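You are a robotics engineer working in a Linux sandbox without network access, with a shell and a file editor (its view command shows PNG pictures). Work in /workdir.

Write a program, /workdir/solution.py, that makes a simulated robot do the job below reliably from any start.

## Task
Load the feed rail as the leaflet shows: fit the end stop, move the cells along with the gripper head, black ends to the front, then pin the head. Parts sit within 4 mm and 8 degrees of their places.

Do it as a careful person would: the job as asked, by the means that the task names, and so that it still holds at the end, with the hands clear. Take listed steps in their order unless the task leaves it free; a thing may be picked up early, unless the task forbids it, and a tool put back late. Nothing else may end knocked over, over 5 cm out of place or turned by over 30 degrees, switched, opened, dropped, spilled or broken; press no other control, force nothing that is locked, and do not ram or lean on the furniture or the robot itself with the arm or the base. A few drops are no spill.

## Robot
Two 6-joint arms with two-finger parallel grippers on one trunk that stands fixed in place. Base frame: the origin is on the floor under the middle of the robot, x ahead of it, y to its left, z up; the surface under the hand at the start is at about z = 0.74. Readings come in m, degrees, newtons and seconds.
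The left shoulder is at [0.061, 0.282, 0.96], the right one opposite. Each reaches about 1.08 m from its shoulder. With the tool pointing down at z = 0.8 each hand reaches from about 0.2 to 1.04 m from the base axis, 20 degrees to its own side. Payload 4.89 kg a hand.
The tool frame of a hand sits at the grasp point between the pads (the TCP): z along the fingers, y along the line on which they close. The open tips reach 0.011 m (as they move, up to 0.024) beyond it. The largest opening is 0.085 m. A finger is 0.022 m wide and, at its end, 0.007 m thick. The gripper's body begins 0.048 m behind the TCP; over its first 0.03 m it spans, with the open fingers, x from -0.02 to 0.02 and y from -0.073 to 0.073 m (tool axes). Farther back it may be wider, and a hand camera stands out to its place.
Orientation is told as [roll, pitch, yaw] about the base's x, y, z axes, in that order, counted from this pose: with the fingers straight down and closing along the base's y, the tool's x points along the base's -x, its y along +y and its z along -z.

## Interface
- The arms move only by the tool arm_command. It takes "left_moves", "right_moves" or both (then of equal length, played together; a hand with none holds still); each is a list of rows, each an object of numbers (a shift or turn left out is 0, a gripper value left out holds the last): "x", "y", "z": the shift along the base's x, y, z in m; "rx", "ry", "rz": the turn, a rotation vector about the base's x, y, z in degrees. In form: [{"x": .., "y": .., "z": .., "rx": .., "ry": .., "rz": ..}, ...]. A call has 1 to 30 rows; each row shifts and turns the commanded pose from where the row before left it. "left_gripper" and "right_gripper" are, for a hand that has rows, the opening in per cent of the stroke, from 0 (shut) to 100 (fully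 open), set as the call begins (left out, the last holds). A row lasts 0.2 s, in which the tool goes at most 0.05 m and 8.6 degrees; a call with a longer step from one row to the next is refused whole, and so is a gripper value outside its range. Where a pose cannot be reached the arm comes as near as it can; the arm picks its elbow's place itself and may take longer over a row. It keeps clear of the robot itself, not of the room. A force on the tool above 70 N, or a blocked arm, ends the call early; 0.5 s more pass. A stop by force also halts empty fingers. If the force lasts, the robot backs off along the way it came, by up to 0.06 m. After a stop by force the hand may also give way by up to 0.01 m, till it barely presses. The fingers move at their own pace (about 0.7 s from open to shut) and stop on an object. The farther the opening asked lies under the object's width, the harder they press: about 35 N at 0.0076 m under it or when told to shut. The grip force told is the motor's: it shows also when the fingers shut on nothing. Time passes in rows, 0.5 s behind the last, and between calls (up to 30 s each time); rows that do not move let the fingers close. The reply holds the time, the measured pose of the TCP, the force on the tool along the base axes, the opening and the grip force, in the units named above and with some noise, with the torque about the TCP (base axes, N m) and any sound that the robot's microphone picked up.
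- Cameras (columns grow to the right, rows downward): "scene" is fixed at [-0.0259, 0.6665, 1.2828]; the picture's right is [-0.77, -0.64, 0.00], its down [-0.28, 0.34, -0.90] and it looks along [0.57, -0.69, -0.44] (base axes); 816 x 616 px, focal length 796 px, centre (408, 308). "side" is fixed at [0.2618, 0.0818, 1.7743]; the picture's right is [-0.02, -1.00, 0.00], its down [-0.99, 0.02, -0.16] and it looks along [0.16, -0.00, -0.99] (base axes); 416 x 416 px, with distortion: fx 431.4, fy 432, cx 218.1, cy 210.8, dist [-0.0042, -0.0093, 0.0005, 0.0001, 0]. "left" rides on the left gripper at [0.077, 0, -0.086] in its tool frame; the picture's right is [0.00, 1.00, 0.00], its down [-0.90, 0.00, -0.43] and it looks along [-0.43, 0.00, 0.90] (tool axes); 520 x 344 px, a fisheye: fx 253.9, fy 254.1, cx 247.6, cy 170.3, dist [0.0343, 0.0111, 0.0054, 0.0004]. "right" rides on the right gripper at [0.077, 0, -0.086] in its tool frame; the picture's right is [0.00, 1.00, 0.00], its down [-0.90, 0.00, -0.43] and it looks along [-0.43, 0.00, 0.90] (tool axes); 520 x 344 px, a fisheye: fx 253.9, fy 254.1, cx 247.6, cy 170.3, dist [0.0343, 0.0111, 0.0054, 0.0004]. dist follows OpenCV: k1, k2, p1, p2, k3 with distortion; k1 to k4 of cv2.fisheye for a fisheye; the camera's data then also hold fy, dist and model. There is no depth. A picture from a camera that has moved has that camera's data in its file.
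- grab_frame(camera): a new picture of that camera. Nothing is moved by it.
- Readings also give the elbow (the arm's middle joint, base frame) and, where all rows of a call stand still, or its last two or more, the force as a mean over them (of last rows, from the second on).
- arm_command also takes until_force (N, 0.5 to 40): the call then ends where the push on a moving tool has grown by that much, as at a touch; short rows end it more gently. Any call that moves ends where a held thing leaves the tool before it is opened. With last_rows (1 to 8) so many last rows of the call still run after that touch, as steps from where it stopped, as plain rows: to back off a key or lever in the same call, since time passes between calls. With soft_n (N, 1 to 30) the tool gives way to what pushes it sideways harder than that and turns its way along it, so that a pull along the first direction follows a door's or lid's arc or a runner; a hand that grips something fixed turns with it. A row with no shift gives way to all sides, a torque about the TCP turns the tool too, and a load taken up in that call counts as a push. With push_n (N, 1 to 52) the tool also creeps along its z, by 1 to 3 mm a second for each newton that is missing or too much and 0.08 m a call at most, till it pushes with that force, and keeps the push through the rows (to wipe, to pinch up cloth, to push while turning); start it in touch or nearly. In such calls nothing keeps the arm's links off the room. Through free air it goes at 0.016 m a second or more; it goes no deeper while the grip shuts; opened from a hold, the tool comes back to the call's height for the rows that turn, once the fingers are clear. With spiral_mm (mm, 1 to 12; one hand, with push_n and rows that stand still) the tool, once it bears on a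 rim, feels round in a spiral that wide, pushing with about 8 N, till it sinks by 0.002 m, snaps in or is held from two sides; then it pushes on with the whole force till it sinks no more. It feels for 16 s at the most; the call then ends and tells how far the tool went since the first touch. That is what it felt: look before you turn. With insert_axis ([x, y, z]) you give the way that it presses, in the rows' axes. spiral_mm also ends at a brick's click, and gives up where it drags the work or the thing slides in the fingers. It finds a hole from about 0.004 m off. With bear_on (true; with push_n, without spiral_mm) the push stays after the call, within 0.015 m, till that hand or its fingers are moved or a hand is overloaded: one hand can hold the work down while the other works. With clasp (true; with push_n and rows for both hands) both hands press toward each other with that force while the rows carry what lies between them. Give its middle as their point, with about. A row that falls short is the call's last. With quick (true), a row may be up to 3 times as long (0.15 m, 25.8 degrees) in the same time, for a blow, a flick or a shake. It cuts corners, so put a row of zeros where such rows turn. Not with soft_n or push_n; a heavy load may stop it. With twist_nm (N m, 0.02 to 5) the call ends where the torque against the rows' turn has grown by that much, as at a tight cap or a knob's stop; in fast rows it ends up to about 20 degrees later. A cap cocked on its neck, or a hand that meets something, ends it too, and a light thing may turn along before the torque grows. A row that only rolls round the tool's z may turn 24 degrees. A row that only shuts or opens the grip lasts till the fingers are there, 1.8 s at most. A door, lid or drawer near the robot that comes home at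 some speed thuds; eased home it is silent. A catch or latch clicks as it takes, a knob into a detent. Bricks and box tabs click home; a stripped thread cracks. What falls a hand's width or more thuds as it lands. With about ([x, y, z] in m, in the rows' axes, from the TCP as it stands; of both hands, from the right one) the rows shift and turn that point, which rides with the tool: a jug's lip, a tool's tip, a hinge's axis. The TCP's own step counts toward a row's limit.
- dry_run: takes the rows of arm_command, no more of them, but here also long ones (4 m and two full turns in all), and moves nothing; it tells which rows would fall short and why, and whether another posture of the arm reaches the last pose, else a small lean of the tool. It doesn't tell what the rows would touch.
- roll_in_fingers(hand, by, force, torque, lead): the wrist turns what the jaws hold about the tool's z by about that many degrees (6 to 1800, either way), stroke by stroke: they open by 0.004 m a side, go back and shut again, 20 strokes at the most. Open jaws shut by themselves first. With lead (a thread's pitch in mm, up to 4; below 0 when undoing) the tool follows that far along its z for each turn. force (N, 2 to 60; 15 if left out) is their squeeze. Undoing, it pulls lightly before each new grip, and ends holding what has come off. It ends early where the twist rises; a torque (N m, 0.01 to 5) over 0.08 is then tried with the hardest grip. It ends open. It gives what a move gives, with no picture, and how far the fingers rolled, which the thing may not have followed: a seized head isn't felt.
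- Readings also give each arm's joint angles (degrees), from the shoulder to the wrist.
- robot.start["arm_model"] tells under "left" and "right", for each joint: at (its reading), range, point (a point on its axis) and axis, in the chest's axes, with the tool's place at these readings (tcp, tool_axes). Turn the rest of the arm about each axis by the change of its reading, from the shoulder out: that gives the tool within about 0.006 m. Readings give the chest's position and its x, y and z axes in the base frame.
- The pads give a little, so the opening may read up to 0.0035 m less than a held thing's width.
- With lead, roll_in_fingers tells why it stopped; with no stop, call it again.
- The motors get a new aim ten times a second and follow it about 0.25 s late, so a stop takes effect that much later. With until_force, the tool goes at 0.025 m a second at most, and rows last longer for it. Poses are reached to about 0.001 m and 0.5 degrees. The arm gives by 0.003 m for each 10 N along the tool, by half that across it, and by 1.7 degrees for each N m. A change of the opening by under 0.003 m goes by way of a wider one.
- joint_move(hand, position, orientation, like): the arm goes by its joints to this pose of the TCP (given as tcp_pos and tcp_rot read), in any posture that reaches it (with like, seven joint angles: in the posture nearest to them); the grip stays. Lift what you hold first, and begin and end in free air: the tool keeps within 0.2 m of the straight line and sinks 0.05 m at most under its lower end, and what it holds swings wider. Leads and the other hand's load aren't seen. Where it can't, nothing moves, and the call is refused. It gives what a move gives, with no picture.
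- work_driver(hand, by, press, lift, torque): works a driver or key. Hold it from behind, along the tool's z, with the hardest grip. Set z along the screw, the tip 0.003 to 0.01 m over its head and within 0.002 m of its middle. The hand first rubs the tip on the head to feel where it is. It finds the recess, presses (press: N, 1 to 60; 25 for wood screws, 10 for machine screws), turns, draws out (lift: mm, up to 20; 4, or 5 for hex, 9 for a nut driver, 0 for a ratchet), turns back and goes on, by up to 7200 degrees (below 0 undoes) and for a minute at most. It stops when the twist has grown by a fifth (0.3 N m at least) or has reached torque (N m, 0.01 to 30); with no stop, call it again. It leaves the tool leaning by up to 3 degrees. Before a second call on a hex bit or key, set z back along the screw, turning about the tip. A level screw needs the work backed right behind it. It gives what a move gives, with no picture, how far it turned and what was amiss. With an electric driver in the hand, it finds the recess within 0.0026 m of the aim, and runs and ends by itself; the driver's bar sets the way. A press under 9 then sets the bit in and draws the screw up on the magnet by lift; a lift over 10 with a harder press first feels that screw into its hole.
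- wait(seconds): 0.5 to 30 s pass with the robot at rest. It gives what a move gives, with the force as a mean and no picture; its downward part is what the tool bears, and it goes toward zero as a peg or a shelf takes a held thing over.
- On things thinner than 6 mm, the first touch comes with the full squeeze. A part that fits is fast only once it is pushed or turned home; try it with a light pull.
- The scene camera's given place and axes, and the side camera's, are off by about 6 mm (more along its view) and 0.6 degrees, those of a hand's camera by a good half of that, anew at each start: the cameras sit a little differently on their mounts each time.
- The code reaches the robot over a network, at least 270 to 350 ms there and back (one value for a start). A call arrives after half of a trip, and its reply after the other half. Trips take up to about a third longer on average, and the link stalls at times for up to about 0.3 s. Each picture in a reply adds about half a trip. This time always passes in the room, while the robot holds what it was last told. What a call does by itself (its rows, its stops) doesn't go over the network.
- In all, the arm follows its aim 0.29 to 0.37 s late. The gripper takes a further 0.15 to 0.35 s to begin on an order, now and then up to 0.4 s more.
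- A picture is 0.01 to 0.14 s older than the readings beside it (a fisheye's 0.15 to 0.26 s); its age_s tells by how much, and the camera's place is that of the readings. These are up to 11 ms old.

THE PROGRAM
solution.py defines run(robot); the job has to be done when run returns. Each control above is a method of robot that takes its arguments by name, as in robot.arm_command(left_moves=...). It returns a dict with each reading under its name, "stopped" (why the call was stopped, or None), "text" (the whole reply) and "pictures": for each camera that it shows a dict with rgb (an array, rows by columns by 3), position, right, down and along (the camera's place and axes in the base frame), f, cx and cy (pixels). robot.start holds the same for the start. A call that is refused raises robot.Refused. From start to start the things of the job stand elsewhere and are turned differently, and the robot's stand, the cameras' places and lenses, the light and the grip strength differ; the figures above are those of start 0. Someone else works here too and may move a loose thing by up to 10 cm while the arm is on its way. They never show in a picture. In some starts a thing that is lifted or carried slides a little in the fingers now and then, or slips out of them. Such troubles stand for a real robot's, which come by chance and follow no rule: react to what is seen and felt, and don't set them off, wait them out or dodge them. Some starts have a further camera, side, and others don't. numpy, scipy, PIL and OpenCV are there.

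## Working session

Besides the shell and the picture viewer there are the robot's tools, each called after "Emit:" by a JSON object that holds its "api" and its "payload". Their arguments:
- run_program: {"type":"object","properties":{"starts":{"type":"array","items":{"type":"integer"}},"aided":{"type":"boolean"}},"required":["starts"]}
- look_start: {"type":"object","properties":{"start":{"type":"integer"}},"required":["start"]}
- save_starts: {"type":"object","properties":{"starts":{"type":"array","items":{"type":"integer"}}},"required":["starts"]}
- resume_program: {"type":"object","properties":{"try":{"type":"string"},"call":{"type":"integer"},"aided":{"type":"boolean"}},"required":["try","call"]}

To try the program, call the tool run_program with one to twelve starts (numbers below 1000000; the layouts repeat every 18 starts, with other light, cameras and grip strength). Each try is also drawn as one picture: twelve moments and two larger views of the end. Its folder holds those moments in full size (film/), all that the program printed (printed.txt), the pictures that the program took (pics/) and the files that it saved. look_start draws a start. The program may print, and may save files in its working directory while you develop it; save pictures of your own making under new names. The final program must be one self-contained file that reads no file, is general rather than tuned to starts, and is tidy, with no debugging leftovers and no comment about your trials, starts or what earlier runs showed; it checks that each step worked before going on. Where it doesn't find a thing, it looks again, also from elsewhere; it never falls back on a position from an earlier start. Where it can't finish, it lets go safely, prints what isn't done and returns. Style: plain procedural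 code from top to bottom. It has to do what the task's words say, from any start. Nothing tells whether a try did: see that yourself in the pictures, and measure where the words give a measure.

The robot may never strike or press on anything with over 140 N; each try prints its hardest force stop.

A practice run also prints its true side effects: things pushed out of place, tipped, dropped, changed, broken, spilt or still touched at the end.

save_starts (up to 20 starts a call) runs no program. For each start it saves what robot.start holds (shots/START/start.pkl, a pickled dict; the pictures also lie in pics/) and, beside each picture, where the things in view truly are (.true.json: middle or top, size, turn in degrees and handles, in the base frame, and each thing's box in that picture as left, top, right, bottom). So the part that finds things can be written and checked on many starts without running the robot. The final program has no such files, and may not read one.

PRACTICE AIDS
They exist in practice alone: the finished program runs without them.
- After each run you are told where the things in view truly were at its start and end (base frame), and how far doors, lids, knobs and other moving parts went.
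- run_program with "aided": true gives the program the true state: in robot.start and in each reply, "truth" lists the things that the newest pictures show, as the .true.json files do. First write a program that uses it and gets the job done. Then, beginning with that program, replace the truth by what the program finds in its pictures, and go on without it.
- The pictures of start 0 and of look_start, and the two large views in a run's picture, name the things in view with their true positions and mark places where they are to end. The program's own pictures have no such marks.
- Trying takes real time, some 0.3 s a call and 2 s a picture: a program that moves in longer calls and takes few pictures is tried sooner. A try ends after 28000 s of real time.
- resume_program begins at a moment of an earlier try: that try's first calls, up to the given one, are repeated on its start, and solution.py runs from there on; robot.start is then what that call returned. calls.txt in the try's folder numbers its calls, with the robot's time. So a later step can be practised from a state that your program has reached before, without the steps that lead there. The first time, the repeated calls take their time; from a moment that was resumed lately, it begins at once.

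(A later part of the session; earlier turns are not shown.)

```bash
cd /workdir/dev; cat p6_job.py
```

```text
def take_arm(job, side):
    """The arm that works next; the other one gets out of its way."""
    park(job["left" if side == "right" else "right"])
    return job[side]


def locate_rail(job):
    """A rough pose of the rail: from where the hands are, else from above other parts of the table."""
    for side in ("right", "left"):
        rail = find_rail(look(job[side]))
        if rail:
            return rail
    for side, x, y in [("right", 0.5, 0), ("right", 0.7, -0.1), ("right", 0.35, -0.1), ("right", 0.55, -0.3),
                       ("left", 0.7, 0.2), ("left", 0.5, 0.35)]:
        arm = take_arm(job, side)
        travel(arm, (np.array([x, y, 1.12]), UPRIGHT))
        rail = find_rail(look(arm))
        if rail:
            return rail
    return None


def calibrate(arm, rail):
    """Find how this hand's camera sits and where this arm has the rail, from five sides."""
    arm["rail"], s = rail, np.sign(arm["shoulder"][1])
    stations = [(0.02, 0.11, 0.3, (0, 10, 0)), (0.02, 0.08, 0.25, (0, 0, -50 * s)), (0.02, 0.03, 0.25, (20 * s, 0, 0)),
                (0.02, 0.12, 0.25, (-20 * s, 0, 50 * s)), (-0.1, 0.08, 0.32, (0, 10, 0))]
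    for _ in range(2):
        views = [look_at(arm, (x, s * y, 0.06), distance, angles) for x, y, distance, angles in stations]
        arm["mount"], arm["rail"], share = fit_mount(views, rail_solids(0), arm["rail"])
        if share > 0.7:
            return True
    return False


def rail_screen(job, arm):
    return [(rail_solids(job["slide"]), arm["rail"])]


def loose_parts(job, arm, views, kind):
    """The poses of the parts of a kind that the views show on the rail or on the table around it."""
    def on_rail(point):
        x, y, _ = placed(inverse(arm["rail"]), point)
        return -0.06 < x < 0.095 and (0.025 if kind in ROW_OF_CELLS else -0.2) < y < 0.21

    def on_table(point):
        x, y, _ = placed(inverse(arm["rail"]), point)
        return x < 0.15 and y < 0.4 and not (-0.05 < x < 0.09 and abs(y - 0.01) < 0.205)

    screens = rail_screen(job, arm)
    found = find_parts(views, kind, TABLE + 0.056, on_rail, screens) if kind in job["strayed"] else []
    return found + sorted(find_parts(views, kind, TABLE, on_table, screens), key=lambda part: -part[1])


def sightings(job, arm, kind):
    """Look for a part from one station after another, and yield each pose at which one is seen."""
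    usual = (-0.12, 0.06) if kind in ROW_OF_CELLS else (-0.11, -0.18)
    others = [(-0.02, 0.08), (-0.02, -0.15), (-0.16, -0.08), (-0.14, 0.24), (-0.1, -0.34)]
    for x, y in [*others, usual] if kind in job["strayed"] else [usual, *others, usual]:
        for pose, _ in loose_parts(job, arm, [look_at(arm, (x, y, 0.02), 0.35)], kind):
            yield pose


def seat_of(arm, kind, offset=(0, 0, 0)):
    """The pose of a part in its seat, shifted by so many mm."""
    return combined(arm["rail"], (np.add(PARTS[kind]["seat"], offset) * MM, PARTS[kind]["level"]))


def spare_pose(arm, kind, pose):
    """A fallen part as it lies, but in the load zone and with its handle toward the robot."""
    rotation = turn(Z, 180 - heading(pose[1].apply(Z))) * pose[1]
    _, limits, is_round = PARTS[kind]["solids"][0]
    height = limits[1, 0] if is_round else np.abs(rotation.inv().apply(Z))[:2] @ limits[1, :2]
    return combined(arm["rail"], (np.multiply(PARTS[kind]["spare"], MM) + height * Z, rotation))


def like_poses(kind, pose):
    """The turns of a resting part that cannot be told apart, with a slight tilt taken as none."""
    _, y, z = pose[1].as_matrix().T
    z = Z if z[2] > 0.96 else unit(z * [1, 1, abs(z[2]) > 0.12])
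    if kind == "end stop":
        spins = (0, 180)
    elif z[2] == 1:
        spins = range(0, 360, 45)
    else:
        y, spins = np.cross(z, Z), (0, 25, -25, 180, 205, 155)
    y = unit(y - z * (z @ y))
    rotation = Rot.from_matrix(np.column_stack([np.cross(y, z), y, z]))
    flips = (0, 180) if kind == "divider" else (0,)
    return [(pose[0], rotation * turn(X, flip) * turn(Z, spin)) for flip in flips for spin in spins]


def grips(kind):
    """The poses that a part can have in the hand, each with a cost."""
    part = PARTS[kind]
    for twist in {"end stop": (0, 90), "lock pin": (0,)}.get(kind, (0, 180)):
        for pitch in range(-90, 91, 15):
            rotation = turn(Z, twist) * turn(Y, pitch)
            past_axis = np.sign(pitch) * max(7.5 - 11 * np.cos(np.radians(pitch)), 0)
            tips = turn(Z, twist).apply([-past_axis, 0, np.interp(abs(pitch), (0, 45, 90), part["tips"])]) * MM
            hand = backed((tips, rotation), tip_reach(part["width"] * MM))
            yield int(twist == 90), combined(inverse(hand), (np.zeros(3), part["level"]))


def easiest_hand(job, arm, kind, held, poses, picking):
    """Of the hand poses that have the held part at one of these poses, the easiest that is free: (cost, pose)."""
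    part, options = PARTS[kind], []
    for pose in poses:
        hand, height = combined(pose, inverse(held)), TABLE + (part["carry"] + 30) * MM
        if lean(hand) < (35 if pose[0][2] < TABLE + 0.045 else 55) and workable(arm, hand, height):
            twist = hand_angles(arm, hand)[1] / (120 if picking else 240)
            failed = sum(same_pose(hand, other, 0.015, 12) for other in job["blocked"])
            options.append((lean(hand) / 15 + twist ** 2 + 3 * failed, hand))
    points = hand_points((part["width"] + 14 * picking) * MM)
    for cost, hand in sorted(options, key=lambda option: option[0]):
        if not clashes(job, arm, (hand[0] + (3 if picking else part["fall"]) * MM * Z, hand[1]), points):
            return cost, hand
    return np.inf, None


def plan_move(job, arm, kind, pose, goal):
    """The easiest grip by which a part is taken from a pose to a goal, with the hand's pose at both ends."""
    options, ends = [], (like_poses(kind, pose), like_poses(kind, goal))
    for cost, held in grips(kind):
        (a, grip), (b, end) = (easiest_hand(job, arm, kind, held, ends[i], picking=i == 0) for i in (0, 1))
        options.append((cost + a + b, grip, end))
    cost, grip, end = min(options, key=lambda option: option[0])
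    return {"grip": grip, "opening": (PARTS[kind]["width"] + 14) * MM, "end": end} if cost < np.inf else None


def plan_pinch(job, arm, kind, pose):
    """A pinch with the fingers wide open that takes a part to the load zone.

    A cell is taken by its ends, where no neighbour is in the way; a part that lies upturned is tipped over.
    """
    is_cell = kind in ROW_OF_CELLS
    x, y, z = placed(inverse(arm["rail"]), pose[0] if is_cell else body_middle(kind, pose))
    place = np.array([min(x, -0.068) if x < -0.05 else x, y, max(z + 0.012, 0.026)])
    spare = np.add(PARTS[kind]["spare"], (0, 0, 26)) * MM
    end = combined(arm["rail"], (spare, turn(Y, -45 if lean(pose) > 110 and not is_cell else 0)))
    ahead = heading(pose[1].apply(Z))
    for yaw in (ahead + 90, ahead - 90) if is_cell else (ahead, ahead + 180, 0):
        grip = combined(arm["rail"], (place, turn(Z, yaw)))
        if all(workable(arm, p, TABLE + 0.16) for p in (grip, end)) and not clashes(job, arm, grip, hand_points(OPEN)):
            return {"grip": grip, "opening": OPEN, "end": end}
    return None


def plan_grip(job, arm, kind, pose):
    """How to take a part to its seat ("held" is then its pose in the hand), else to the load zone."""
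    pinch = plan_pinch(job, arm, kind, pose)
    misses = sum(np.linalg.norm(grip[0] - pose[0]) < 0.04 for grip in job["blocked"])
    if pinch and misses % 2 and lean(pose) > 45:
        return pinch
    plan = plan_move(job, arm, kind, pose, seat_of(arm, kind))
    if plan:
        return dict(plan, held=combined(inverse(plan["end"]), seat_of(arm, kind)))
    if kind not in ROW_OF_CELLS and 45 < lean(pose) < 110:
        if same_pose(pose, spare_pose(arm, kind, pose), 0.02, 10):
            return None
        plan = plan_move(job, arm, kind, pose, spare_pose(arm, kind, pose))
    return plan or pinch


def holds(arm, kind=None):
    """Whether the shut fingers are as far apart as a part of this kind is wide, or as any part may be."""
    if kind:
        return abs(finger_gap(arm) - PARTS[kind]["width"] * MM) < 0.004
    return 0.004 < finger_gap(arm) < OPEN - 0.004


def close_views(job, arm, grip):
    """Two views of a grip's place: from right over it, where the hand ends, and from beside that."""
    rotation = grip[1] if lean(grip) < 35 else turn(Z, hand_angles(arm, grip)[0][2])
    views, points = [], hand_points(OPEN)
    for side in (0.05, 0):
        poses = [(grip[0] + rotation.apply([0, side, back]), rotation) for back in np.arange(0.06, 0.2, 0.015)]
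        pose = next((p for p in poses if not clashes(job, arm, p, points, 0.008)), None)
        if pose and overreach(arm, pose) < 0.02 and travel(arm, pose):
            views.insert(0, look(arm))
        elif not side:
            return None
    return views


def approach(job, arm, kind, pose):
    """Bring the open hand over a part until close looks agree with where the hand is; returns the plan."""
    plan = plan_grip(job, arm, kind, pose)
    grip = plan["grip"] if plan else (pose[0] + 0.02 * Z, UPRIGHT)
    for _ in range(4):
        views = close_views(job, arm, grip)
        if not views:
            return None
        found = loose_parts(job, arm, views, kind) + [refit_part(views, kind, pose, rail_screen(job, arm))]
        found = [(np.linalg.norm(body_middle(kind, p) - body_middle(kind, pose)) - 0.1 * s, p) for p, s in found if p]
        if not found:
            return None
        pose = min(found, key=lambda part: part[0])[1]
        plan = plan_grip(job, arm, kind, pose)
        if not plan or same_pose(plan["grip"], grip, 0.02, 15):
            return plan
        grip = plan["grip"]
    return None


def pick(job, arm, kind, plan):
    """Come down over the part and shut the fingers; where it is not caught, back off."""
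    grip, opening = plan["grip"], plan["opening"]
    move(arm, [backed(grip, 0.05)], step=0.015, opening=opening)
    touched = not move(arm, [grip], step=0.004, until_force=6)
    if same_pose(hand_pose(arm), grip, 0.006, 4):
        move(arm, [backed(arm["aim"], 0.0015)] * touched, opening=0)
        if holds(arm, kind if "held" in plan else None):
            return True
        move(arm, [], opening=opening)
    job["blocked"].append(grip)
    move(arm, [backed(grip, 0.06)], step=0.015)
    return False


def draw_clear(arm):
    """Draw a part out from under the rail's overhanging bed before it is lifted; returns the hand's pose."""
    x, y, z = placed(inverse(arm["rail"]), arm["aim"][0])
    if -0.095 < x < -0.04 and -0.21 < y < 0.24 and z < 0.045:
        position, rotation = arm["aim"]
        shifts = np.array([(0, 0, 0.008), (-0.095 - x, 0, 0.008)])
        move(arm, [(position + shift, rotation) for shift in shifts], step=0.006)
    return arm["aim"]


def see_held(job, arm, kind, held, either_end):
    """Where the part now lies in the fingers, or None if it is not seen there."""
    view, hand = look(arm), hand_pose(arm)
    guesses = [held]
    if either_end:
        guesses += [(held[0] + held[1].apply([0, 0, z]), held[1] * turn(X, 180)) for z in (0, -0.009)]
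    slid = [nudged(held, np.array([x, 0, z, 0, tilt, 0])) for tilt in (0, 0.2, -0.2, 0.45, -0.45)
            for x in (0, 0.009, -0.009) for z in (0, -0.007, 0.007)]
    along_part = hand[1] * turn(Y, np.degrees(np.arctan2(*held[1].apply(Z)[::2])))
    free = freedom((3, 0.5, 3), 0, hand[1]) + freedom(0, PARTS[kind]["play"], along_part)
    for trials, enough in ((guesses, 0.72), (slid, 0.55)):
        pose, share = fit_part([view], kind, [combined(hand, g) for g in trials], free, rail_screen(job, arm),
                               reach=5 if kind == "lock pin" else 8)
        if pose and share > enough:
            return combined(inverse(hand), pose)
    return None


def off_seat(arm, kind, pose):
    """How far a part at this pose is from its seat, in mm along the rail's axes, and its lean in degrees."""
    offset = combined(inverse(seat_of(arm, kind)), pose)
    return *PARTS[kind]["level"].apply(offset[0]) / MM, lean(offset)


def insert(job, arm, kind, held):
    """Carry the gripped part to its seat and lower it in, a little elsewhere each time that it catches."""
    part = PARTS[kind]

    def hand_at(offset):
        return combined(seat_of(arm, kind, offset), inverse(held))

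    x, _, z, _ = off_seat(arm, kind, combined(hand_pose(arm), held))
    x, z = max(x, -100 - part["seat"][0]), max(z + 80, part["carry"] - part["seat"][2])
    route = [hand_at(offset) for offset in ((x, part["lane"], z), (0, part["lane"], z), (0, 0, z))]
    if not move(arm, [raised(arm["aim"], route[0][0][2]), *route], step=0.02):
        return False
    for attempt in range(16):
        held = holds(arm, kind) and see_held(job, arm, kind, held, kind.endswith("cell") and attempt == 0)
        if not held:
            return False
        aside = turn(Z, 137.5 * attempt).apply(X) * part["hunt"] * np.sqrt(max(attempt - 1, 0))
        way = [hand_at(aside + offset) for offset in part["way in"]]
        if lean(way[0]) > 60 or overreach(arm, way[0]) > 0.015:
            return False
        if move(arm, [raised(way[0], arm["aim"][0][2]), way[0]], step=0.01):
            move(arm, way[1:], step=0.002, until_force=part["touch"])
            if holds(arm, kind) and off_seat(arm, kind, combined(hand_pose(arm), held))[2] < part["slack"]:
                return True
            move(arm, [raised(arm["aim"], way[0][0][2] + 0.005)], step=0.008)
    return False


def let_go(arm):
    move(arm, [], opening=finger_gap(arm) + 0.009)
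    move(arm, [backed(arm["aim"], 0.03), raised(backed(arm["aim"], 0.03), arm["aim"][0][2] + 0.07)], step=0.02)


def set_down(arm, pose):
    """Carry the held part till the hand is over this pose, and lower it until it stands."""
    height = TABLE + 0.2
    move(arm, [raised(arm["aim"], height), raised(pose, height), raised(pose, pose[0][2] + 0.035)], step=0.02)
    if holds(arm):
        move(arm, [(pose[0] - 0.015 * Z, pose[1])], step=0.002, until_force=3)
    let_go(arm)


def seen_seated(job, arm, kind):
    """Look from two sides whether the part lies in its seat; a cell may lie anywhere in the load zone."""
    shifts = sorted(range(-60, 61, 12), key=abs) if kind in ROW_OF_CELLS else (0,)
    guesses = [seat_of(arm, kind, (0, y, 0)) for y in shifts]
    for roll, pitch in ((20, 0), (12, -10)):
        views = [look_at(arm, np.multiply(PARTS[kind]["seat"], MM), 0.22, (a, pitch, 0)) for a in (-roll, roll)]
        pose, _ = fit_part(views, kind, guesses, freedom((3, 8, 3), 3, arm["rail"][1]), rail_screen(job, arm))
        if pose:
            x, y, z, tilt = off_seat(arm, kind, pose)
            if abs(x) < 3.5 and abs(y) < 3.5 + 1.1 * max(shifts) and abs(z) < 2.5 and tilt < 5:
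                return True
    return False


def find_slide(job, arm, view):
    """How far the head has been slid from its rear end, or None if it is not seen."""
    for slide in sorted(np.arange(0, STROKE + 0.01, 0.01), key=lambda s: abs(s - job["slide"])):
        guess = combined(arm["rail"], (-slide * Y, UPRIGHT))
        pose, share = fit_pose([view], HEAD, guess, freedom((0.3, 8, 0.3), 0, arm["rail"][1]))
        if share > 0.65:
            return -placed(inverse(arm["rail"]), pose[0])[1]
    return None


def stroke_head(job, stay):
    """Take the head by its knob and push it home; unless it is to stay, draw it back again."""
    arm = take_arm(job, "left")

    def knob_at(slide):
        return combined(arm["rail"], (KNOB - slide * Y, UPRIGHT))

    for attempt in range(3):
        if attempt:
            slide = find_slide(job, arm, look_at(arm, (0.02, 0.1, 0.08), 0.24))
            if slide is None:
                continue
            job["slide"] = slide
        if not travel(arm, backed(knob_at(job["slide"]), 0.035), opening=0.04):
            continue
        if move(arm, [knob_at(job["slide"])], step=0.005, until_force=6):
            move(arm, [], opening=0)
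        home = False
        if abs(finger_gap(arm) - 0.022) < 0.004:
            move(arm, [knob_at(STROKE + 0.0025)], step=0.006, until_force=15)
            home = np.linalg.norm(hand_pose(arm)[0] - knob_at(STROKE)[0]) < 0.003
            job["slide"] = STROKE if home and stay else 0.002
            if not (home and stay):
                move(arm, [knob_at(job["slide"])], step=0.015)
        move(arm, [], opening=0.04)
        move(arm, [backed(arm["aim"], 0.05)], step=0.02)
        if home:
            return True
    return False


def keep_head_home(job, arm):
    """Push the head home again if it is seen to have been knocked back."""
    slide = find_slide(job, arm, look_at(arm, (0.02, 0.06, 0.08), 0.24))
    if slide is not None and slide < STROKE - 0.0018:
        job["slide"] = slide
        stroke_head(job, stay=True)


def fit_in(job, kind):
    """Find a part of this kind and put it into its seat; after a miss or a slip, find it anew."""
    sides = ["left", "right"] if kind in ROW_OF_CELLS else ["right", "left"]
    job["blocked"] = []
    for _ in range(10):
        plan = None
        for side in sides:
            arm = take_arm(job, side)
            plan = next(filter(None, (approach(job, arm, kind, pose) for pose in sightings(job, arm, kind))), None)
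            if plan:
                break
        if not plan:
            return False
        if not pick(job, arm, kind, plan):
            continue
        start = draw_clear(arm)
        if "held" not in plan:
            set_down(arm, plan["end"])
        elif insert(job, arm, kind, plan["held"]):
            let_go(arm)
        elif holds(arm):
            set_down(arm, start)
        if "held" in plan and seen_seated(job, arm, kind):
            return True
        job["strayed"].add(kind)
        if kind == "lock pin":
            keep_head_home(job, arm)
    return False


def row_complete(job):
    """Look whether the head is home and each cell lies in its place, with its black end to the front."""
    arm = take_arm(job, "left")
    unseen, home = set(range(len(ROW_OF_CELLS))), False
    for y, angles in ((-0.04, (0, -5, 0)), (-0.08, (0, -15, 0)), (0, (0, 10, 0))):
        view = look_at(arm, (0, y, 0.07), 0.23, angles)
        slide = find_slide(job, arm, view)
        home |= slide is not None and abs(slide - STROKE) < 0.002
        for i in list(unseen):
            kind = ROW_OF_CELLS[i]
            pose = seat_of(arm, kind, (0, -PARTS[kind]["seat"][1] - 21.3 * (len(ROW_OF_CELLS) - 1 - i), 0))
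            if colours_agree([view], PARTS[kind]["solids"], pose, rail_screen(job, arm)):
                unseen.remove(i)
        if home and not unseen:
            return True
    return False


def load_rail(job):
    """Work through the leaflet and strike each part off the list; returns why that ended early, or None."""
    rail = locate_rail(job)
    if not rail or not all(calibrate(take_arm(job, side), rail) for side in ("left", "right")):
        return "the rail was not found"
    if not fit_in(job, "end stop"):
        return "the end stop could not be set on its pegs"
    job["to fit"].remove("end stop")
    job["obstacles"] += STOP_AND_ROW
    for number, kind in enumerate(ROW_OF_CELLS, 1):
        if not fit_in(job, kind):
            return f"the next {kind} could not be laid into the load zone"
        if not stroke_head(job, stay=number == len(ROW_OF_CELLS)):
            return f"the head did not push the {kind} home"
        job["to fit"].remove(kind)
    if not row_complete(job):
        return "the row does not look as the leaflet shows"
    if not fit_in(job, "lock pin"):
        return "the pin could not be put through the head"
    return None


def release(arm):
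    """Lower what the hand still holds until it rests on something, and let go of it."""
    if holds(arm) and arm["reading"][arm["side"] + "_grasp_force"] > 5:
        position, rotation = arm["aim"]
        move(arm, [(np.array([*position[:2], TABLE + 0.026]), rotation)], step=0.004, until_force=3)
        let_go(arm)


def run(robot):
    job = {"left": make_arm(robot, "left"), "right": make_arm(robot, "right"), "slide": 0, "strayed": set(),
           "obstacles": LEAFLET + WALL, "to fit": ["end stop", *ROW_OF_CELLS, "lock pin"]}
    try:
        trouble = load_rail(job)
    except robot.Refused as refusal:
        trouble = f"the robot refused a call ({refusal})"
    for side in ("left", "right"):
        job[side]["aim"] = hand_pose(job[side])
        release(job[side])
        park(job[side])
    if trouble:
        print(f"Not finished: {trouble}. Still to be fitted: {', '.join(job['to fit'])}.")
    else:
        print("The rail is loaded and the head is pinned.")
```

```bash
cd /workdir/dev; cat p3_vision.py p4_fit.py
```

```text
HUES = {"red": (0, 13), "orange": (26, 11), "yellow": (49, 13), "blue": (224, 22)}
LEAST = {"dark": 0.4, "black": 0.4, "white": 0.5, **dict.fromkeys(HUES, 0.25)}


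def tip_reach(gap):
    """How far the finger tips stand out beyond the TCP at this opening."""
    return 0.024 - 0.013 * (max(gap, 0) / 0.085) ** 2.3


def finger_solids(gap):
    """The gripper in its own frame: x ahead when it points down, z up."""
    g, tip = gap / 2 / MM, tip_reach(gap) / MM
    solids = [box("dark", (-18, 18), (-75, 75), (57, 100))]
    for s in (-1, 1):
        solids.append(box("dark", (-11, 11), sorted((s * g, s * (g + 12))), (-tip, 39 - tip)))
        solids.append(box("dark", (-14, 14), sorted((s * (g + 2), s * (g + 36))), (35 - tip, 60)))
    return solids


def tone_maps(rgb):
    """Per tone, how much each pixel looks like it; the grey table sets the white balance."""
    image = cv2.GaussianBlur(rgb.astype(np.float32), (0, 0), 0.7)
    grey = image.mean(2)
    plain = (np.ptp(image, axis=2) < 0.3 * grey) & (grey > np.percentile(grey, 55))
    image /= np.median(image[plain] if plain.any() else image.reshape(-1, 3), axis=0) + 1
    hue, _, value = cv2.split(cv2.cvtColor(image, cv2.COLOR_RGB2HSV))
    colour = np.ptp(image, axis=2) / (value + 0.1)
    maps = {"rgb": image, "light": image.mean(2), "steel": image.mean(2), "dark": 1 - value, "white": image.min(2)}
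    for tone, (middle, width) in HUES.items():
        maps[tone] = colour * np.exp(-(((hue - middle + 180) % 360 - 180) / width) ** 4)
    return dict(maps, black=maps["dark"] - maps["red"], hole=maps["dark"] - maps["red"])


def mounted(view, mount):
    """The view with its camera corrected by a shift and a turn in the camera's own axes."""
    position, axes = view["told"]
    return dict(view, eye=position + axes.apply(mount[:3]), axes=axes * Rot.from_rotvec(mount[3:]))


def make_view(picture, hand_pose, gap, mount):
    axes = Rot.from_matrix(np.column_stack([picture[k] for k in ("right", "down", "along")]))
    view = {
        "told": (np.array(picture["position"]), axes),
        "focal": np.array([picture["f"], picture["fy"]]),
        "middle": np.array([picture["cx"], picture["cy"]]),
        "dist": np.r_[np.array(picture["dist"])[::-1], 1],
        "maps": tone_maps(picture["rgb"]),
        "fingers": (finger_solids(gap), hand_pose),
    }
    return mounted(view, mount)


def project(view, points):
    d = (points - view["eye"]) @ view["axes"].as_matrix()
    r = np.hypot(d[..., :1], d[..., 1:2]) + 1e-12
    angle = np.minimum(np.arctan2(r, d[..., 2:]), 1.6)
    return view["middle"] + view["focal"] * d[..., :2] / r * angle * np.polyval(view["dist"], angle ** 2)


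def in_picture(view, pixels):
    rows, columns = view["maps"]["light"].shape
    inside = ((pixels > 3) & (pixels < [columns - 4, rows - 4])).all(-1)
    return inside & (np.linalg.norm((pixels - view["middle"]) / view["focal"], axis=-1) < 1.0)


def sample(view, tone, pixels):
    """Values of a tone map at an (n, m, 2) array of pixels."""
    return cv2.remap(view["maps"][tone], pixels.astype(np.float32), None, cv2.INTER_LINEAR,
                     borderMode=cv2.BORDER_REPLICATE)


def first_hit(solids, eye, directions):
    """For each ray, the index of the first solid that it meets (-1: none) and how far that is."""
    d = np.where(np.abs(directions) < 1e-9, 1e-9, directions)
    index, depth = np.full(len(d), -1), np.full(len(d), np.inf)
    for i, (_, limits, is_round) in enumerate(solids):
        a, b = (limits[0] - eye) / d, (limits[1] - eye) / d
        enter, leave = np.minimum(a, b).max(1), np.maximum(a, b).min(1)
        if is_round:
            offset, radius = (eye - limits.mean(0))[:2], np.ptp(limits[:, 0]) / 2
            square, half = (d[:, :2] ** 2).sum(1), d[:, :2] @ offset
            root = np.sqrt(np.maximum(half ** 2 - square * (offset @ offset - radius ** 2), 0))
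            enter, leave = np.maximum(enter, (-half - root) / square), np.minimum(leave, (root - half) / square)
        hit = (enter < leave) & (enter > 0) & (enter < depth)
        index[hit], depth[hit] = i, enter[hit]
    return index, depth


def hidden(view, points, screens=()):
    """Which points lie behind the fingers or behind the given (solids, pose) pairs."""
    result = np.zeros(len(points), bool)
    for solids, pose in [view["fingers"], *screens]:
        eye = placed(inverse(pose), view["eye"])
        result |= first_hit(solids, eye, placed(inverse(pose), points) - eye)[1] < 0.99
    return result


def edge_points(solid, eye):
    """Points along the edges of a solid as seen from the eye, with the edges' directions."""
    _, limits, is_round = solid
    middle, half = limits.mean(0), np.ptp(limits, axis=0) / 2
    step = np.linalg.norm(eye - middle) / 90
    points, tangents, lines = [], [], []
    if is_round:
        angle = np.linspace(0, 2 * np.pi, int(2 * np.pi * half[0] / step) + 8, endpoint=False)
        radial = np.column_stack([np.cos(angle), np.sin(angle), 0 * angle])
        for s in (-1, 1):
            points.append(middle + radial * half[0] + s * half[2] * Z)
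            tangents.append(np.cross(Z, radial))
            away = eye - middle
            a = np.arctan2(away[1], away[0]) + s * np.arccos(min(half[0] / (np.hypot(*away[:2]) + 1e-9), 1))
            lines.append((middle + half[0] * np.array([np.cos(a), np.sin(a), 0]), 2))
    else:
        lines = [(middle + half * np.roll([0, a, b], axis), axis)
                 for axis in range(3) for a in (-1, 1) for b in (-1, 1)]
    for centre, axis in lines:
        count = min(int(2 * half[axis] / step), 40)
        along = np.linspace(-half[axis], half[axis], count + 2)[1:-1]
        points.append(centre + np.outer(along, np.eye(3)[axis]))
        tangents.append(np.tile(np.eye(3)[axis], (count, 1)))
    return np.vstack(points), np.vstack(tangents)


def outline(view, solids, pose, screens):
    """The visible outline of a model: points and outward directions in its frame, and their solids."""
    eye = placed(inverse(pose), view["eye"])
    parts = [edge_points(solid, eye) for solid in solids]
    points, tangents = np.vstack([p for p, _ in parts]), np.vstack([t for _, t in parts])
    owner = np.concatenate([np.full(len(p), i) for i, (p, _) in enumerate(parts)])
    sight = points - eye
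    across = unit(np.cross(sight, tangents)) * np.linalg.norm(sight, axis=1, keepdims=True)
    (a, depth_a), (b, depth_b) = (first_hit(solids, eye, sight + s * 0.002 * across) for s in (1, -1))
    across[a == owner] *= -1
    tones = np.array([solid[0] for solid in solids] + ["none"])
    keep = ((a == owner) | (b == owner)) & (tones[a] != tones[b]) & (np.minimum(depth_a, depth_b) > 0.97)
    keep &= (tones[a] != "skip") & (tones[b] != "skip")
    keep &= (np.where(a == owner, depth_a, depth_b) > 0.9) & in_picture(view, project(view, placed(pose, points)))
    points, across, owner = points[keep], across[keep], owner[keep]
    free = ~hidden(view, placed(pose, points + 0.008 * across), screens)
    return points[free], across[free], owner[free]


def match_edges(view, solids, pose, reach, screens=()):
    """Pair a model's outline with the picture's edges within reach (pixels)."""
    points, across, owner = outline(view, solids, pose, screens)
    pixels = project(view, placed(pose, points))
    normals = unit(project(view, placed(pose, points + 0.002 * across)) - pixels)
    shift, found = np.zeros(len(points)), np.zeros(len(points), bool)
    steps = np.arange(-reach - 1.5, reach + 1.6, 0.5)
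    tones = np.array([solid[0] for solid in solids])[owner]
    for tone in set(tones):
        group = tones == tone
        track = pixels[group, None] + steps[:, None] * normals[group, None]
        like, rgb = sample(view, tone, track), sample(view, "rgb", track)
        drop = like[:, :-6] - like[:, 6:]
        if tone == "steel":
            drop = np.abs(drop)
        slope = np.linalg.norm(rgb[:, 2:] - rgb[:, :-2], axis=2)
        merit = np.clip(drop, 0, 0.25) * slope[:, 2:-2] * np.exp(-(steps[3:-3] / (reach + 1)) ** 2)
        row, k = np.arange(len(track)), merit.argmax(1)
        found[group] = drop[row, k] > 0.08
        near = np.clip(k[:, None] + np.arange(5), 0, slope.shape[1] - 1)
        weight = np.take_along_axis(slope, near, 1) ** 4 + 1e-12
        shift[group] = (weight * steps[1:-1][near]).sum(1) / weight.sum(1)
    worth = np.where(np.isin(tones, ("steel", "hole")), 0.25, 1)
    return {"points": points[found], "normals": normals[found], "owner": owner[found], "count": worth.sum(),
            "pixels": (pixels + shift[:, None] * normals)[found], "close": worth[found & (np.abs(shift) < 1.2)].sum()}


def edge_errors(view, pose, match):
    return ((project(view, placed(pose, match["points"])) - match["pixels"]) * match["normals"]).sum(1)


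def nudged(pose, change):
    """The pose after a shift and a turn (radians) about its own origin."""
    return pose[0] + change[:3], Rot.from_rotvec(change[3:]) * pose[1]


def freedom(shifts, turns, frame=UPRIGHT):
    """How far a fit may move a model along the axes of a frame: shifts in mm and turns in degrees."""
    return np.kron(np.eye(2), frame.as_matrix()) * np.r_[np.ones(3) * shifts * MM, np.ones(3) * np.radians(turns)]


def fit_edges(scene, solids, size, reaches, screens=()):
    """Find the numbers x for which the (view, pose) pairs scene(x) lay a model on the pictures' edges.

    Returns x and the share of the model's outline that then fits.
    """
    def errors(x):
        pixels = np.concatenate([edge_errors(view, pose, m) for (view, pose), m in zip(scene(x), matches)])
        return np.r_[x, np.sign(pixels) * np.sqrt(np.log1p((4 * pixels / reach) ** 2))]

    x = np.zeros(size)
    for reach in reaches:
        matches = [match_edges(view, solids, pose, reach, screens) for view, pose in scene(x)]
        x = least_squares(errors, x, max_nfev=4).x
    return x, sum(m["close"] for m in matches) / (sum(m["count"] for m in matches) + 3)


def fit_pose(views, solids, guess, free, screens=(), reach=8):
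    """The pose near a guess at which a model fits the views, and its share of fitting outline."""
    x, share = fit_edges(lambda x: [(view, nudged(guess, free @ x)) for view in views],
                         solids, 6, (reach, 4, 3, 2, 2), screens)
    return nudged(guess, free @ x), share


def tone_seen(view, solids, index, pose, screens):
    """How much a view looks like the tone of one solid of a model, at points where that solid would be seen."""
    tone, limits, _ = solids[index]
    eye, points = placed(inverse(pose), view["eye"]), np.random.default_rng(0).uniform(*limits, (200, 3))
    points = placed(pose, points[first_hit(solids, eye, points - eye)[0] == index])
    points = points[in_picture(view, project(view, points)) & ~hidden(view, points, screens)]
    return sample(view, tone, project(view, points)[None])[0] if len(points) else []


def colours_agree(views, solids, pose, screens):
    """Whether the pictures have a part's own colours where the part would be seen."""
    for index, (tone, _, _) in enumerate(solids[:2]):
        like = np.concatenate([tone_seen(view, solids, index, pose, screens) for view in views])
        if (np.median(like) if len(like) else 0) < LEAST.get(tone, 0):
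            return False
    return True


def shaft_gleams(view, pose):
    """Whether a streak of light runs along the steel shaft of a pin at this pose."""
    axis = placed(pose, np.outer(np.linspace(-21, 2, 12) * MM, Z))
    across = unit(np.cross(axis - view["eye"], pose[1].apply(Z)))
    light = sample(view, "light", project(view, axis[:, None] + across[:, None] * np.arange(-7, 8)[:, None] * MM))
    return np.median(light[:, 2:-2].max(1) - light[:, [0, -1]].max(1)) > 0.03


def fit_part(views, kind, guesses, free, screens, reach=8):
    """The pose of a part that explains most edges and has its colours, and its share of fitting outline."""
    solids, best, most = PARTS[kind]["solids"], (None, 0), 0
    for guess in guesses:
        pose, share = fit_pose(views, solids, guess, free, screens, reach)
        if share > 0.55 and colours_agree(views, solids, pose, screens):
            evidence = share ** 2 * sum(match_edges(view, solids, pose, 2, screens)["close"] for view in views)
            if kind == "lock pin" and 45 < lean(pose) < 135:
                evidence *= 2 if any(shaft_gleams(view, pose) for view in views) else 0.4
            if evidence > most:
                best, most = (pose, share), evidence
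            if share > 0.95:
                break
    return best


def fit_mount(views, solids, pose):
    """Fit the camera's seat on the hand together with the pose of a model that all views show."""
    seat, free = freedom(4, 0.4), freedom(20, (0.05, 0.05, 5))
    x, share = fit_edges(lambda x: [(mounted(view, seat @ x[:6]), nudged(pose, free @ x[6:])) for view in views],
                         solids, 12, (10, 7, 4, 3, 2, 2))
    return seat @ x[:6], nudged(pose, free @ x[6:]), share


def patches(view, tone, length, width, height, screens=()):
    """Level patches of a tone and size that stand out at this height: (point, yaw), the clearest first."""
    step = min(width / 7, 0.007)
    a, b = np.mgrid[-128:128, -128:128] * step
    grid = np.dstack([view["eye"][0] + a, view["eye"][1] + b, np.full(a.shape, height)])
    pixels = project(view, grid)
    covered = hidden(view, grid[::2, ::2].reshape(-1, 3), screens).reshape(128, 128).repeat(2, 0).repeat(2, 1)
    seen = in_picture(view, pixels) & ~covered
    ramp = {"dark": (0.4, 0.65), "white": (0.7, 1.3)}.get(tone, (0.1, 0.4))
    spectra = fft.rfft2(np.float32([np.interp(sample(view, tone, pixels), ramp, (0, 1)) * seen, seen]))

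    def mean(mask):
        like, cover = fft.irfft2(spectra * fft.rfft2(fft.ifftshift(np.float32(mask / mask.sum()))))
        return like / (cover + 0.01), cover

    yaws = np.arange(0, 180, 150 * step / length if length > 1.5 * width else 180)
    scores = []
    for yaw in np.radians(yaws):
        along, across = np.abs(a * np.cos(yaw) + b * np.sin(yaw)), np.abs(b * np.cos(yaw) - a * np.sin(yaw))
        beyond = np.maximum(along - length / 2, across - width / 2) / step
        inner, inner_seen = mean((beyond > -3) & (beyond < 0))
        rim, rim_seen = mean((beyond > 0.5) & (beyond < 3))
        scores.append((inner - rim) * (inner_seen > 0.7) * (rim_seen > 0.4))
    score, which = np.max(scores, 0), np.argmax(scores, 0)
    peaks = np.argwhere((score == cv2.dilate(score, np.ones((11, 11)))) & (score > 0.15))
    return [(grid[i, j], yaws[which[i, j]]) for i, j in sorted(peaks, key=lambda k: -score[tuple(k)])]


def rest_poses(kind, yaw):
    """The ways a part can rest: the height of its coloured body above the table, and its turn."""
    if kind == "end stop":
        poses = [(0.014, turn(Z, yaw) * turn(X, a)) for a in (0, 90, -90)]
        poses += [(0.031, turn(Z, yaw + a) * turn(Y, 134)) for a in (0, 180)]
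        return poses + [(0.03, turn(Z, a) * turn(Y, 90)) for a in range(0, 360, 45)]
    if kind == "lock pin":
        poses = [(0.046, UPRIGHT), (0.01, turn(Y, 180))]
        return poses + [(0.009, turn(Z, a) * turn(Y, 90)) for a in range(0, 360, 30)]
    return [(0.014, turn(Z, yaw + a) * turn(Y, 90)) for a in ((0,) if kind == "divider" else (180, 0))]


def body_middle(kind, pose):
    return placed(pose, PARTS[kind]["solids"][0][1].mean(0))


def find_parts(views, kind, floor, allowed, screens):
    """The parts of a kind that rest at this height in the allowed places: (pose, share) pairs."""
    view, (tone, limits, _) = views[0], PARTS[kind]["solids"][0]
    width, _, length = np.sort(np.ptp(limits, axis=0))
    level = rest_poses(kind, 0)[0][0]
    found = []
    for point, yaw in [p for p in patches(view, tone, length, width, floor + level, screens) if allowed(p[0])][:6]:
        sight = point - view["eye"]
        guesses = [(point + sight * (height - level) / sight[2] - rotation.apply(limits.mean(0)), rotation)
                   for height, rotation in rest_poses(kind, yaw)]
        found.append(fit_part(views, kind, guesses, freedom((6, 6, 3), (3, 3, 10)), screens))
    return [part for part in found if part[0]]


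def refit_part(views, kind, pose, screens):
    """A part that was seen at about this pose, tried in all the ways it can rest there: (pose, share)."""
    limits = PARTS[kind]["solids"][0][1]
    yaw = heading(pose[1].apply(X if kind == "end stop" else Z))
    rotations = [pose[1]] + [rotation for _, rotation in rest_poses(kind, yaw)]
    guesses = [(body_middle(kind, pose) - rotation.apply(limits.mean(0)), rotation) for rotation in rotations]
    return fit_part(views, kind, guesses, freedom((6, 6, 3), (3, 3, 10)), screens)


def rail_solids(slide):
    return RAIL + [(tone, limits - slide * Y, is_round) for tone, limits, is_round in HEAD]


def find_rail(view):
    """The pose of the rail, if the view shows it."""
    free = freedom((20, 20, 3), (0.05, 0.05, 5))
    for point, yaw in patches(view, "dark", 0.43, 0.15, TABLE + 0.01)[:4]:
        for rotation in (turn(Z, yaw - 90), turn(Z, yaw + 90)):
            guess = placed((point, rotation), [-0.02, -0.01, -0.01]), rotation
            pose, share = fit_pose([view], rail_solids(0), guess, free, reach=14)
            if share > 0.75:
                return pose
    return None
```

```bash
cd /workdir/dev; cat wrap.py stress.py; cat sh3.py; cat util.py
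```

```text
import pickle as _pk, time as _tm
_N = [0]; _T = [None]
def _mm(v): return np.round(np.asarray(v) * 1000, 1).tolist()
def _ps(p): return None if p is None else (_mm(p[0]), np.round(p[1].as_euler("xyz", degrees=True)).astype(int).tolist())
def _ax(p): return None if p is None else (_mm(p[0]), np.round(p[1].apply(Z), 2).tolist())
def _log(*a):
    with open("log.txt", "a") as f: print(*a, file=f)
def _near(p):
    c = [t for t in (_T[0] or []) if t["name"][:3] in ("tri", "rou", "end", "loc")]
    if not c: return ""
    t = min(c, key=lambda t: np.linalg.norm(np.array(t["centre"]) - p))
    return f"true {t['centre']} {t['yaw']} {t['tilt']} err {_mm(p - t['centre'])}"
_look, _move = look, move
def look(arm):
    import sys
    g = arm["robot"].grab_frame(camera=arm["side"]); pic = dict(g["pictures"][arm["side"]])
    v = make_view(pic, hand_pose(arm), finger_gap(arm), arm["mount"]); _N[0] += 1; r = arm["reading"]; _T[0] = g.get("truth")
    f = sys._getframe(1)
    while f.f_code.co_name in ("look_at", "<listcomp>", "close_views"): f = f.f_back
    _pk.dump(dict(pic=pic, truth=_T[0], mount=arm["mount"], rail=arm.get("rail"), r={k: x for k, x in r.items() if k not in ("pictures", "truth")}), open(f"{_N[0]:03d}_{f.f_code.co_name}.pkl", "wb"))
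    return v
def move(arm, poses, step=0.04, opening=None, **o):
    ok = _move(arm, poses, step, opening, **o); r = arm["reading"]
    odd = [l for l in r["text"].split("\n") if "heard" in l or "reach" in l or "short" in l]
    if (r["stopped"] and "as was asked" not in r["stopped"]) or odd:
        print("!!", r["time"], r["stopped"], odd); _log("!!", r["time"], r["stopped"], odd, _ps(hand_pose(arm)))
    if not ok and not r["stopped"]: _log("!! missed", r["time"], _ps(hand_pose(arm)), poses and _ps(poses[-1]), r[arm["side"] + "_joint angles"])
    if "until_force" in o: _log("   guarded", r["time"], "touch" if r["stopped"] else "free", _mm(hand_pose(arm)[0] - poses[-1][0]), r[arm["side"] + "_wrist_force"], "gap", _mm(finger_gap(arm)))
    return ok
def _wrap(name, show):
    g = globals()[name]
    def f(*a, **k):
        out = g(*a, **k); _log(f"[{_N[0]}]", name, show(out, *a, **k)); return out
    globals()[name] = f
_wrap("calibrate", lambda o, arm, rail: (o, arm["side"], _mm(arm["mount"][:3]), _ps(arm["rail"])))
_wrap("loose_parts", lambda o, job, arm, v, kind: (kind, [(_ax(p), round(float(s), 2), _near(p[0])) for p, s in o]))
_wrap("refit_part", lambda o, *a: (o[0] and (_ax(o[0]), round(float(o[1]), 2), _near(o[0][0]))))
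_wrap("approach", lambda o, job, arm, kind, p: (arm["side"], o and (_ps(o["grip"]), _ps(o["end"]), "held" in o, o["opening"])))
_wrap("pick", lambda o, job, arm, *a: (o, _mm(finger_gap(arm)), arm["reading"][arm["side"] + "_grasp_force"]))
_wrap("see_held", lambda o, job, arm, kind, *a: (_ax(o), o and _near(placed(hand_pose(arm), o[0]))))
_wrap("off_seat", lambda o, arm, kind, p: (kind, np.round(o, 1).tolist(), _near(p[0])))
for _n in ("insert", "set_down", "seen_seated", "fit_in", "stroke_head", "row_complete", "find_slide"):
    _wrap(_n, lambda o, *a, **k: (o, [x for x in a if isinstance(x, str)]))

_insert, _load = insert, load_rail
_S = {"rng": None, "todo": []}
def insert(job, arm, kind, held):
    rng = _S["rng"]
    if kind not in _S["todo"]: return _insert(job, arm, kind, held)
    _S["todo"].remove(kind); part = PARTS[kind]
    hand_at = lambda o: combined(seat_of(arm, kind, o), inverse(held))
    x, _, z, _ = off_seat(arm, kind, combined(hand_pose(arm), held))
    x, z = max(x, -100 - part["seat"][0]), max(z + 80, part["carry"] - part["seat"][2])
    route = [hand_at(o) for o in ((x, part["lane"], z), (0, part["lane"], z), (0, 0, z))]
    path = [arm["aim"], raised(arm["aim"], route[0][0][2]), *route]
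    L = np.r_[0, np.cumsum([np.linalg.norm(b[0] - a[0]) + 1e-6 for a, b in zip(path, path[1:])])]
    u = rng.uniform(0.03, L[-1]); k = int(np.searchsorted(L, u)); t = (u - L[k - 1]) / (L[k] - L[k - 1])
    a, b = (np.r_[p[0], hand_angles(arm, p)[0]] for p in (path[k - 1], path[k])); v = a + t * (b - a)
    tilt = rng.uniform(-1, 1, 2) * (TILT if k > 1 else 0)
    p = v[:3], Rot.from_euler("xyz", v[3:] + [*tilt, 0], degrees=True)
    move(arm, path[1:k] + [p], step=0.02)
    move(arm, [(p[0] + unit(b - a)[:3] * 0.02, p[1])], step=0.005, opening=(part["width"] + 12) * MM)
    move(arm, [], opening=0)
    _log("## dropped", kind, _ps(combined(inverse(arm["rail"]), p)))
    if holds(arm, kind): return _insert(job, arm, kind, held)
    return False
def load_rail(job):
    _S["rng"] = rng = np.random.default_rng(int(job["left"]["robot"].start["pictures"]["scene"]["rgb"].sum()) + SEED)
    if MODE == "cells":
        _S["todo"] = [str(k) for k in rng.choice(ROW_OF_CELLS, 3, replace=False)]
        return _load(job)
    _S["todo"] = ["end stop", "lock pin"]
    rail = locate_rail(job)
    for side in ("left", "right"): calibrate(take_arm(job, side), rail)
    a = fit_in(job, "end stop") if "stop" in MODE else None
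    job["obstacles"] += STOP_AND_ROW
    b = (a is not False and stroke_head(job, stay=True) and fit_in(job, "lock pin")) if "pin" in MODE else None
    return f"stress stop={a} pin={b}"
from util import *
import sys
from vis import plane
ims=[]
for d in sys.argv[2:]:
    f=sorted(glob.glob(f'../runs/{d}/*row_complete.pkl'))
    if not f: continue
    D=pickle.load(open(f[0],'rb')); O=D['rail'][0]
    im=plane(D['pic'],O+[0,-0.06,0.074],[0,-1,0],[-1,0,0],0.24,0.12,0.0006)
    im=(255*(im/255.)**0.7).astype(np.uint8); cv2.putText(im,d,(4,14),0,0.45,(0,255,0),1); ims.append(im)
save('a',sheet(ims,int(sys.argv[1])))
import glob,pickle,os
for f in sorted(glob.glob('/workdir/dev/p[1-6]_*.py')): exec(compile(open(f).read(),f,'exec'))
MODELS={k:p['solids'] for k,p in PARTS.items()}
from vis import save,sheet
def hp(r,h): return np.array(r[h+'_tcp_pos']),Rot.from_euler('xyz',r[h+'_tcp_rot'],degrees=True)
def loadv(f,mount=np.zeros(6)):
    d=pickle.load(open(f,'rb')); r=d['r']; pic=d['pic']
    h=min(('left','right'),key=lambda h:np.linalg.norm(np.array(r[h+'_tcp_pos'])-pic['position']))
    if isinstance(mount,dict): mount=mount[h]
    v=make_view(pic,hp(r,h),r[h+'_finger_gap'],mount); v['rgb']=pic['rgb']; v['truth']=d.get('truth'); v['hand']=h; v['r']=r; v['file']=f
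    return v
def overlay(v,items,k=3,crop=None,fingers=False,gamma=0.75):
    im=cv2.resize((255*(v['rgb']/255.)**gamma).astype(np.uint8),None,fx=k,fy=k,interpolation=cv2.INTER_CUBIC)
    allp=[]
    if fingers: items=items+[(v['fingers'][0],v['fingers'][1],None)]
    for solids,pose,scr in items:
        vv=v if scr is not None else dict(v,fingers=([],pose))
        pts,_,own=outline(vv,solids,pose,scr or [])
        uv=project(v,placed(pose,pts)); allp.append(uv)
        for u in uv: cv2.circle(im,tuple(np.round(((u+.5)*k-.5)*16).astype(int).tolist()),16,(0,255,0),-1,cv2.LINE_AA,4)
    if crop:
        c=np.round((allp[0].mean(0) if len(allp[0]) else np.array([260,170]))*k).astype(int)
        im=np.pad(im,((crop,crop),(crop,crop),(0,0)))[c[1]+crop//2:c[1]+crop//2+crop,c[0]+crop//2:c[0]+crop//2+crop]
    return im[::-1,::-1]
def loadlog(f):
    D=pickle.load(open(f,'rb')); v=loadv(f,D['mount']); v['rail']=D['rail']; v['handpose']=v['fingers'][1]; return v
def pic_of(d,n): return glob.glob(f'../runs/{d}/{int(n):03d}_*.pkl')[0]
def true_of(v,name,near=None):
    c=[t for t in v['truth'] if name in t['name']]
    if near is not None: c.sort(key=lambda t:np.linalg.norm(np.array(t['centre'])-near))
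    return c[0] if c else None
def rays(view, pixels):
    xy = (pixels - view["middle"]) / view["focal"]
    angle = r = np.linalg.norm(xy, axis=-1, keepdims=True) + 1e-12
    for _ in range(6):
        angle = r / np.polyval(view["dist"], angle ** 2)
    return np.concatenate([xy / r * np.sin(angle), np.cos(angle)], -1) @ view["axes"].as_matrix().T
```

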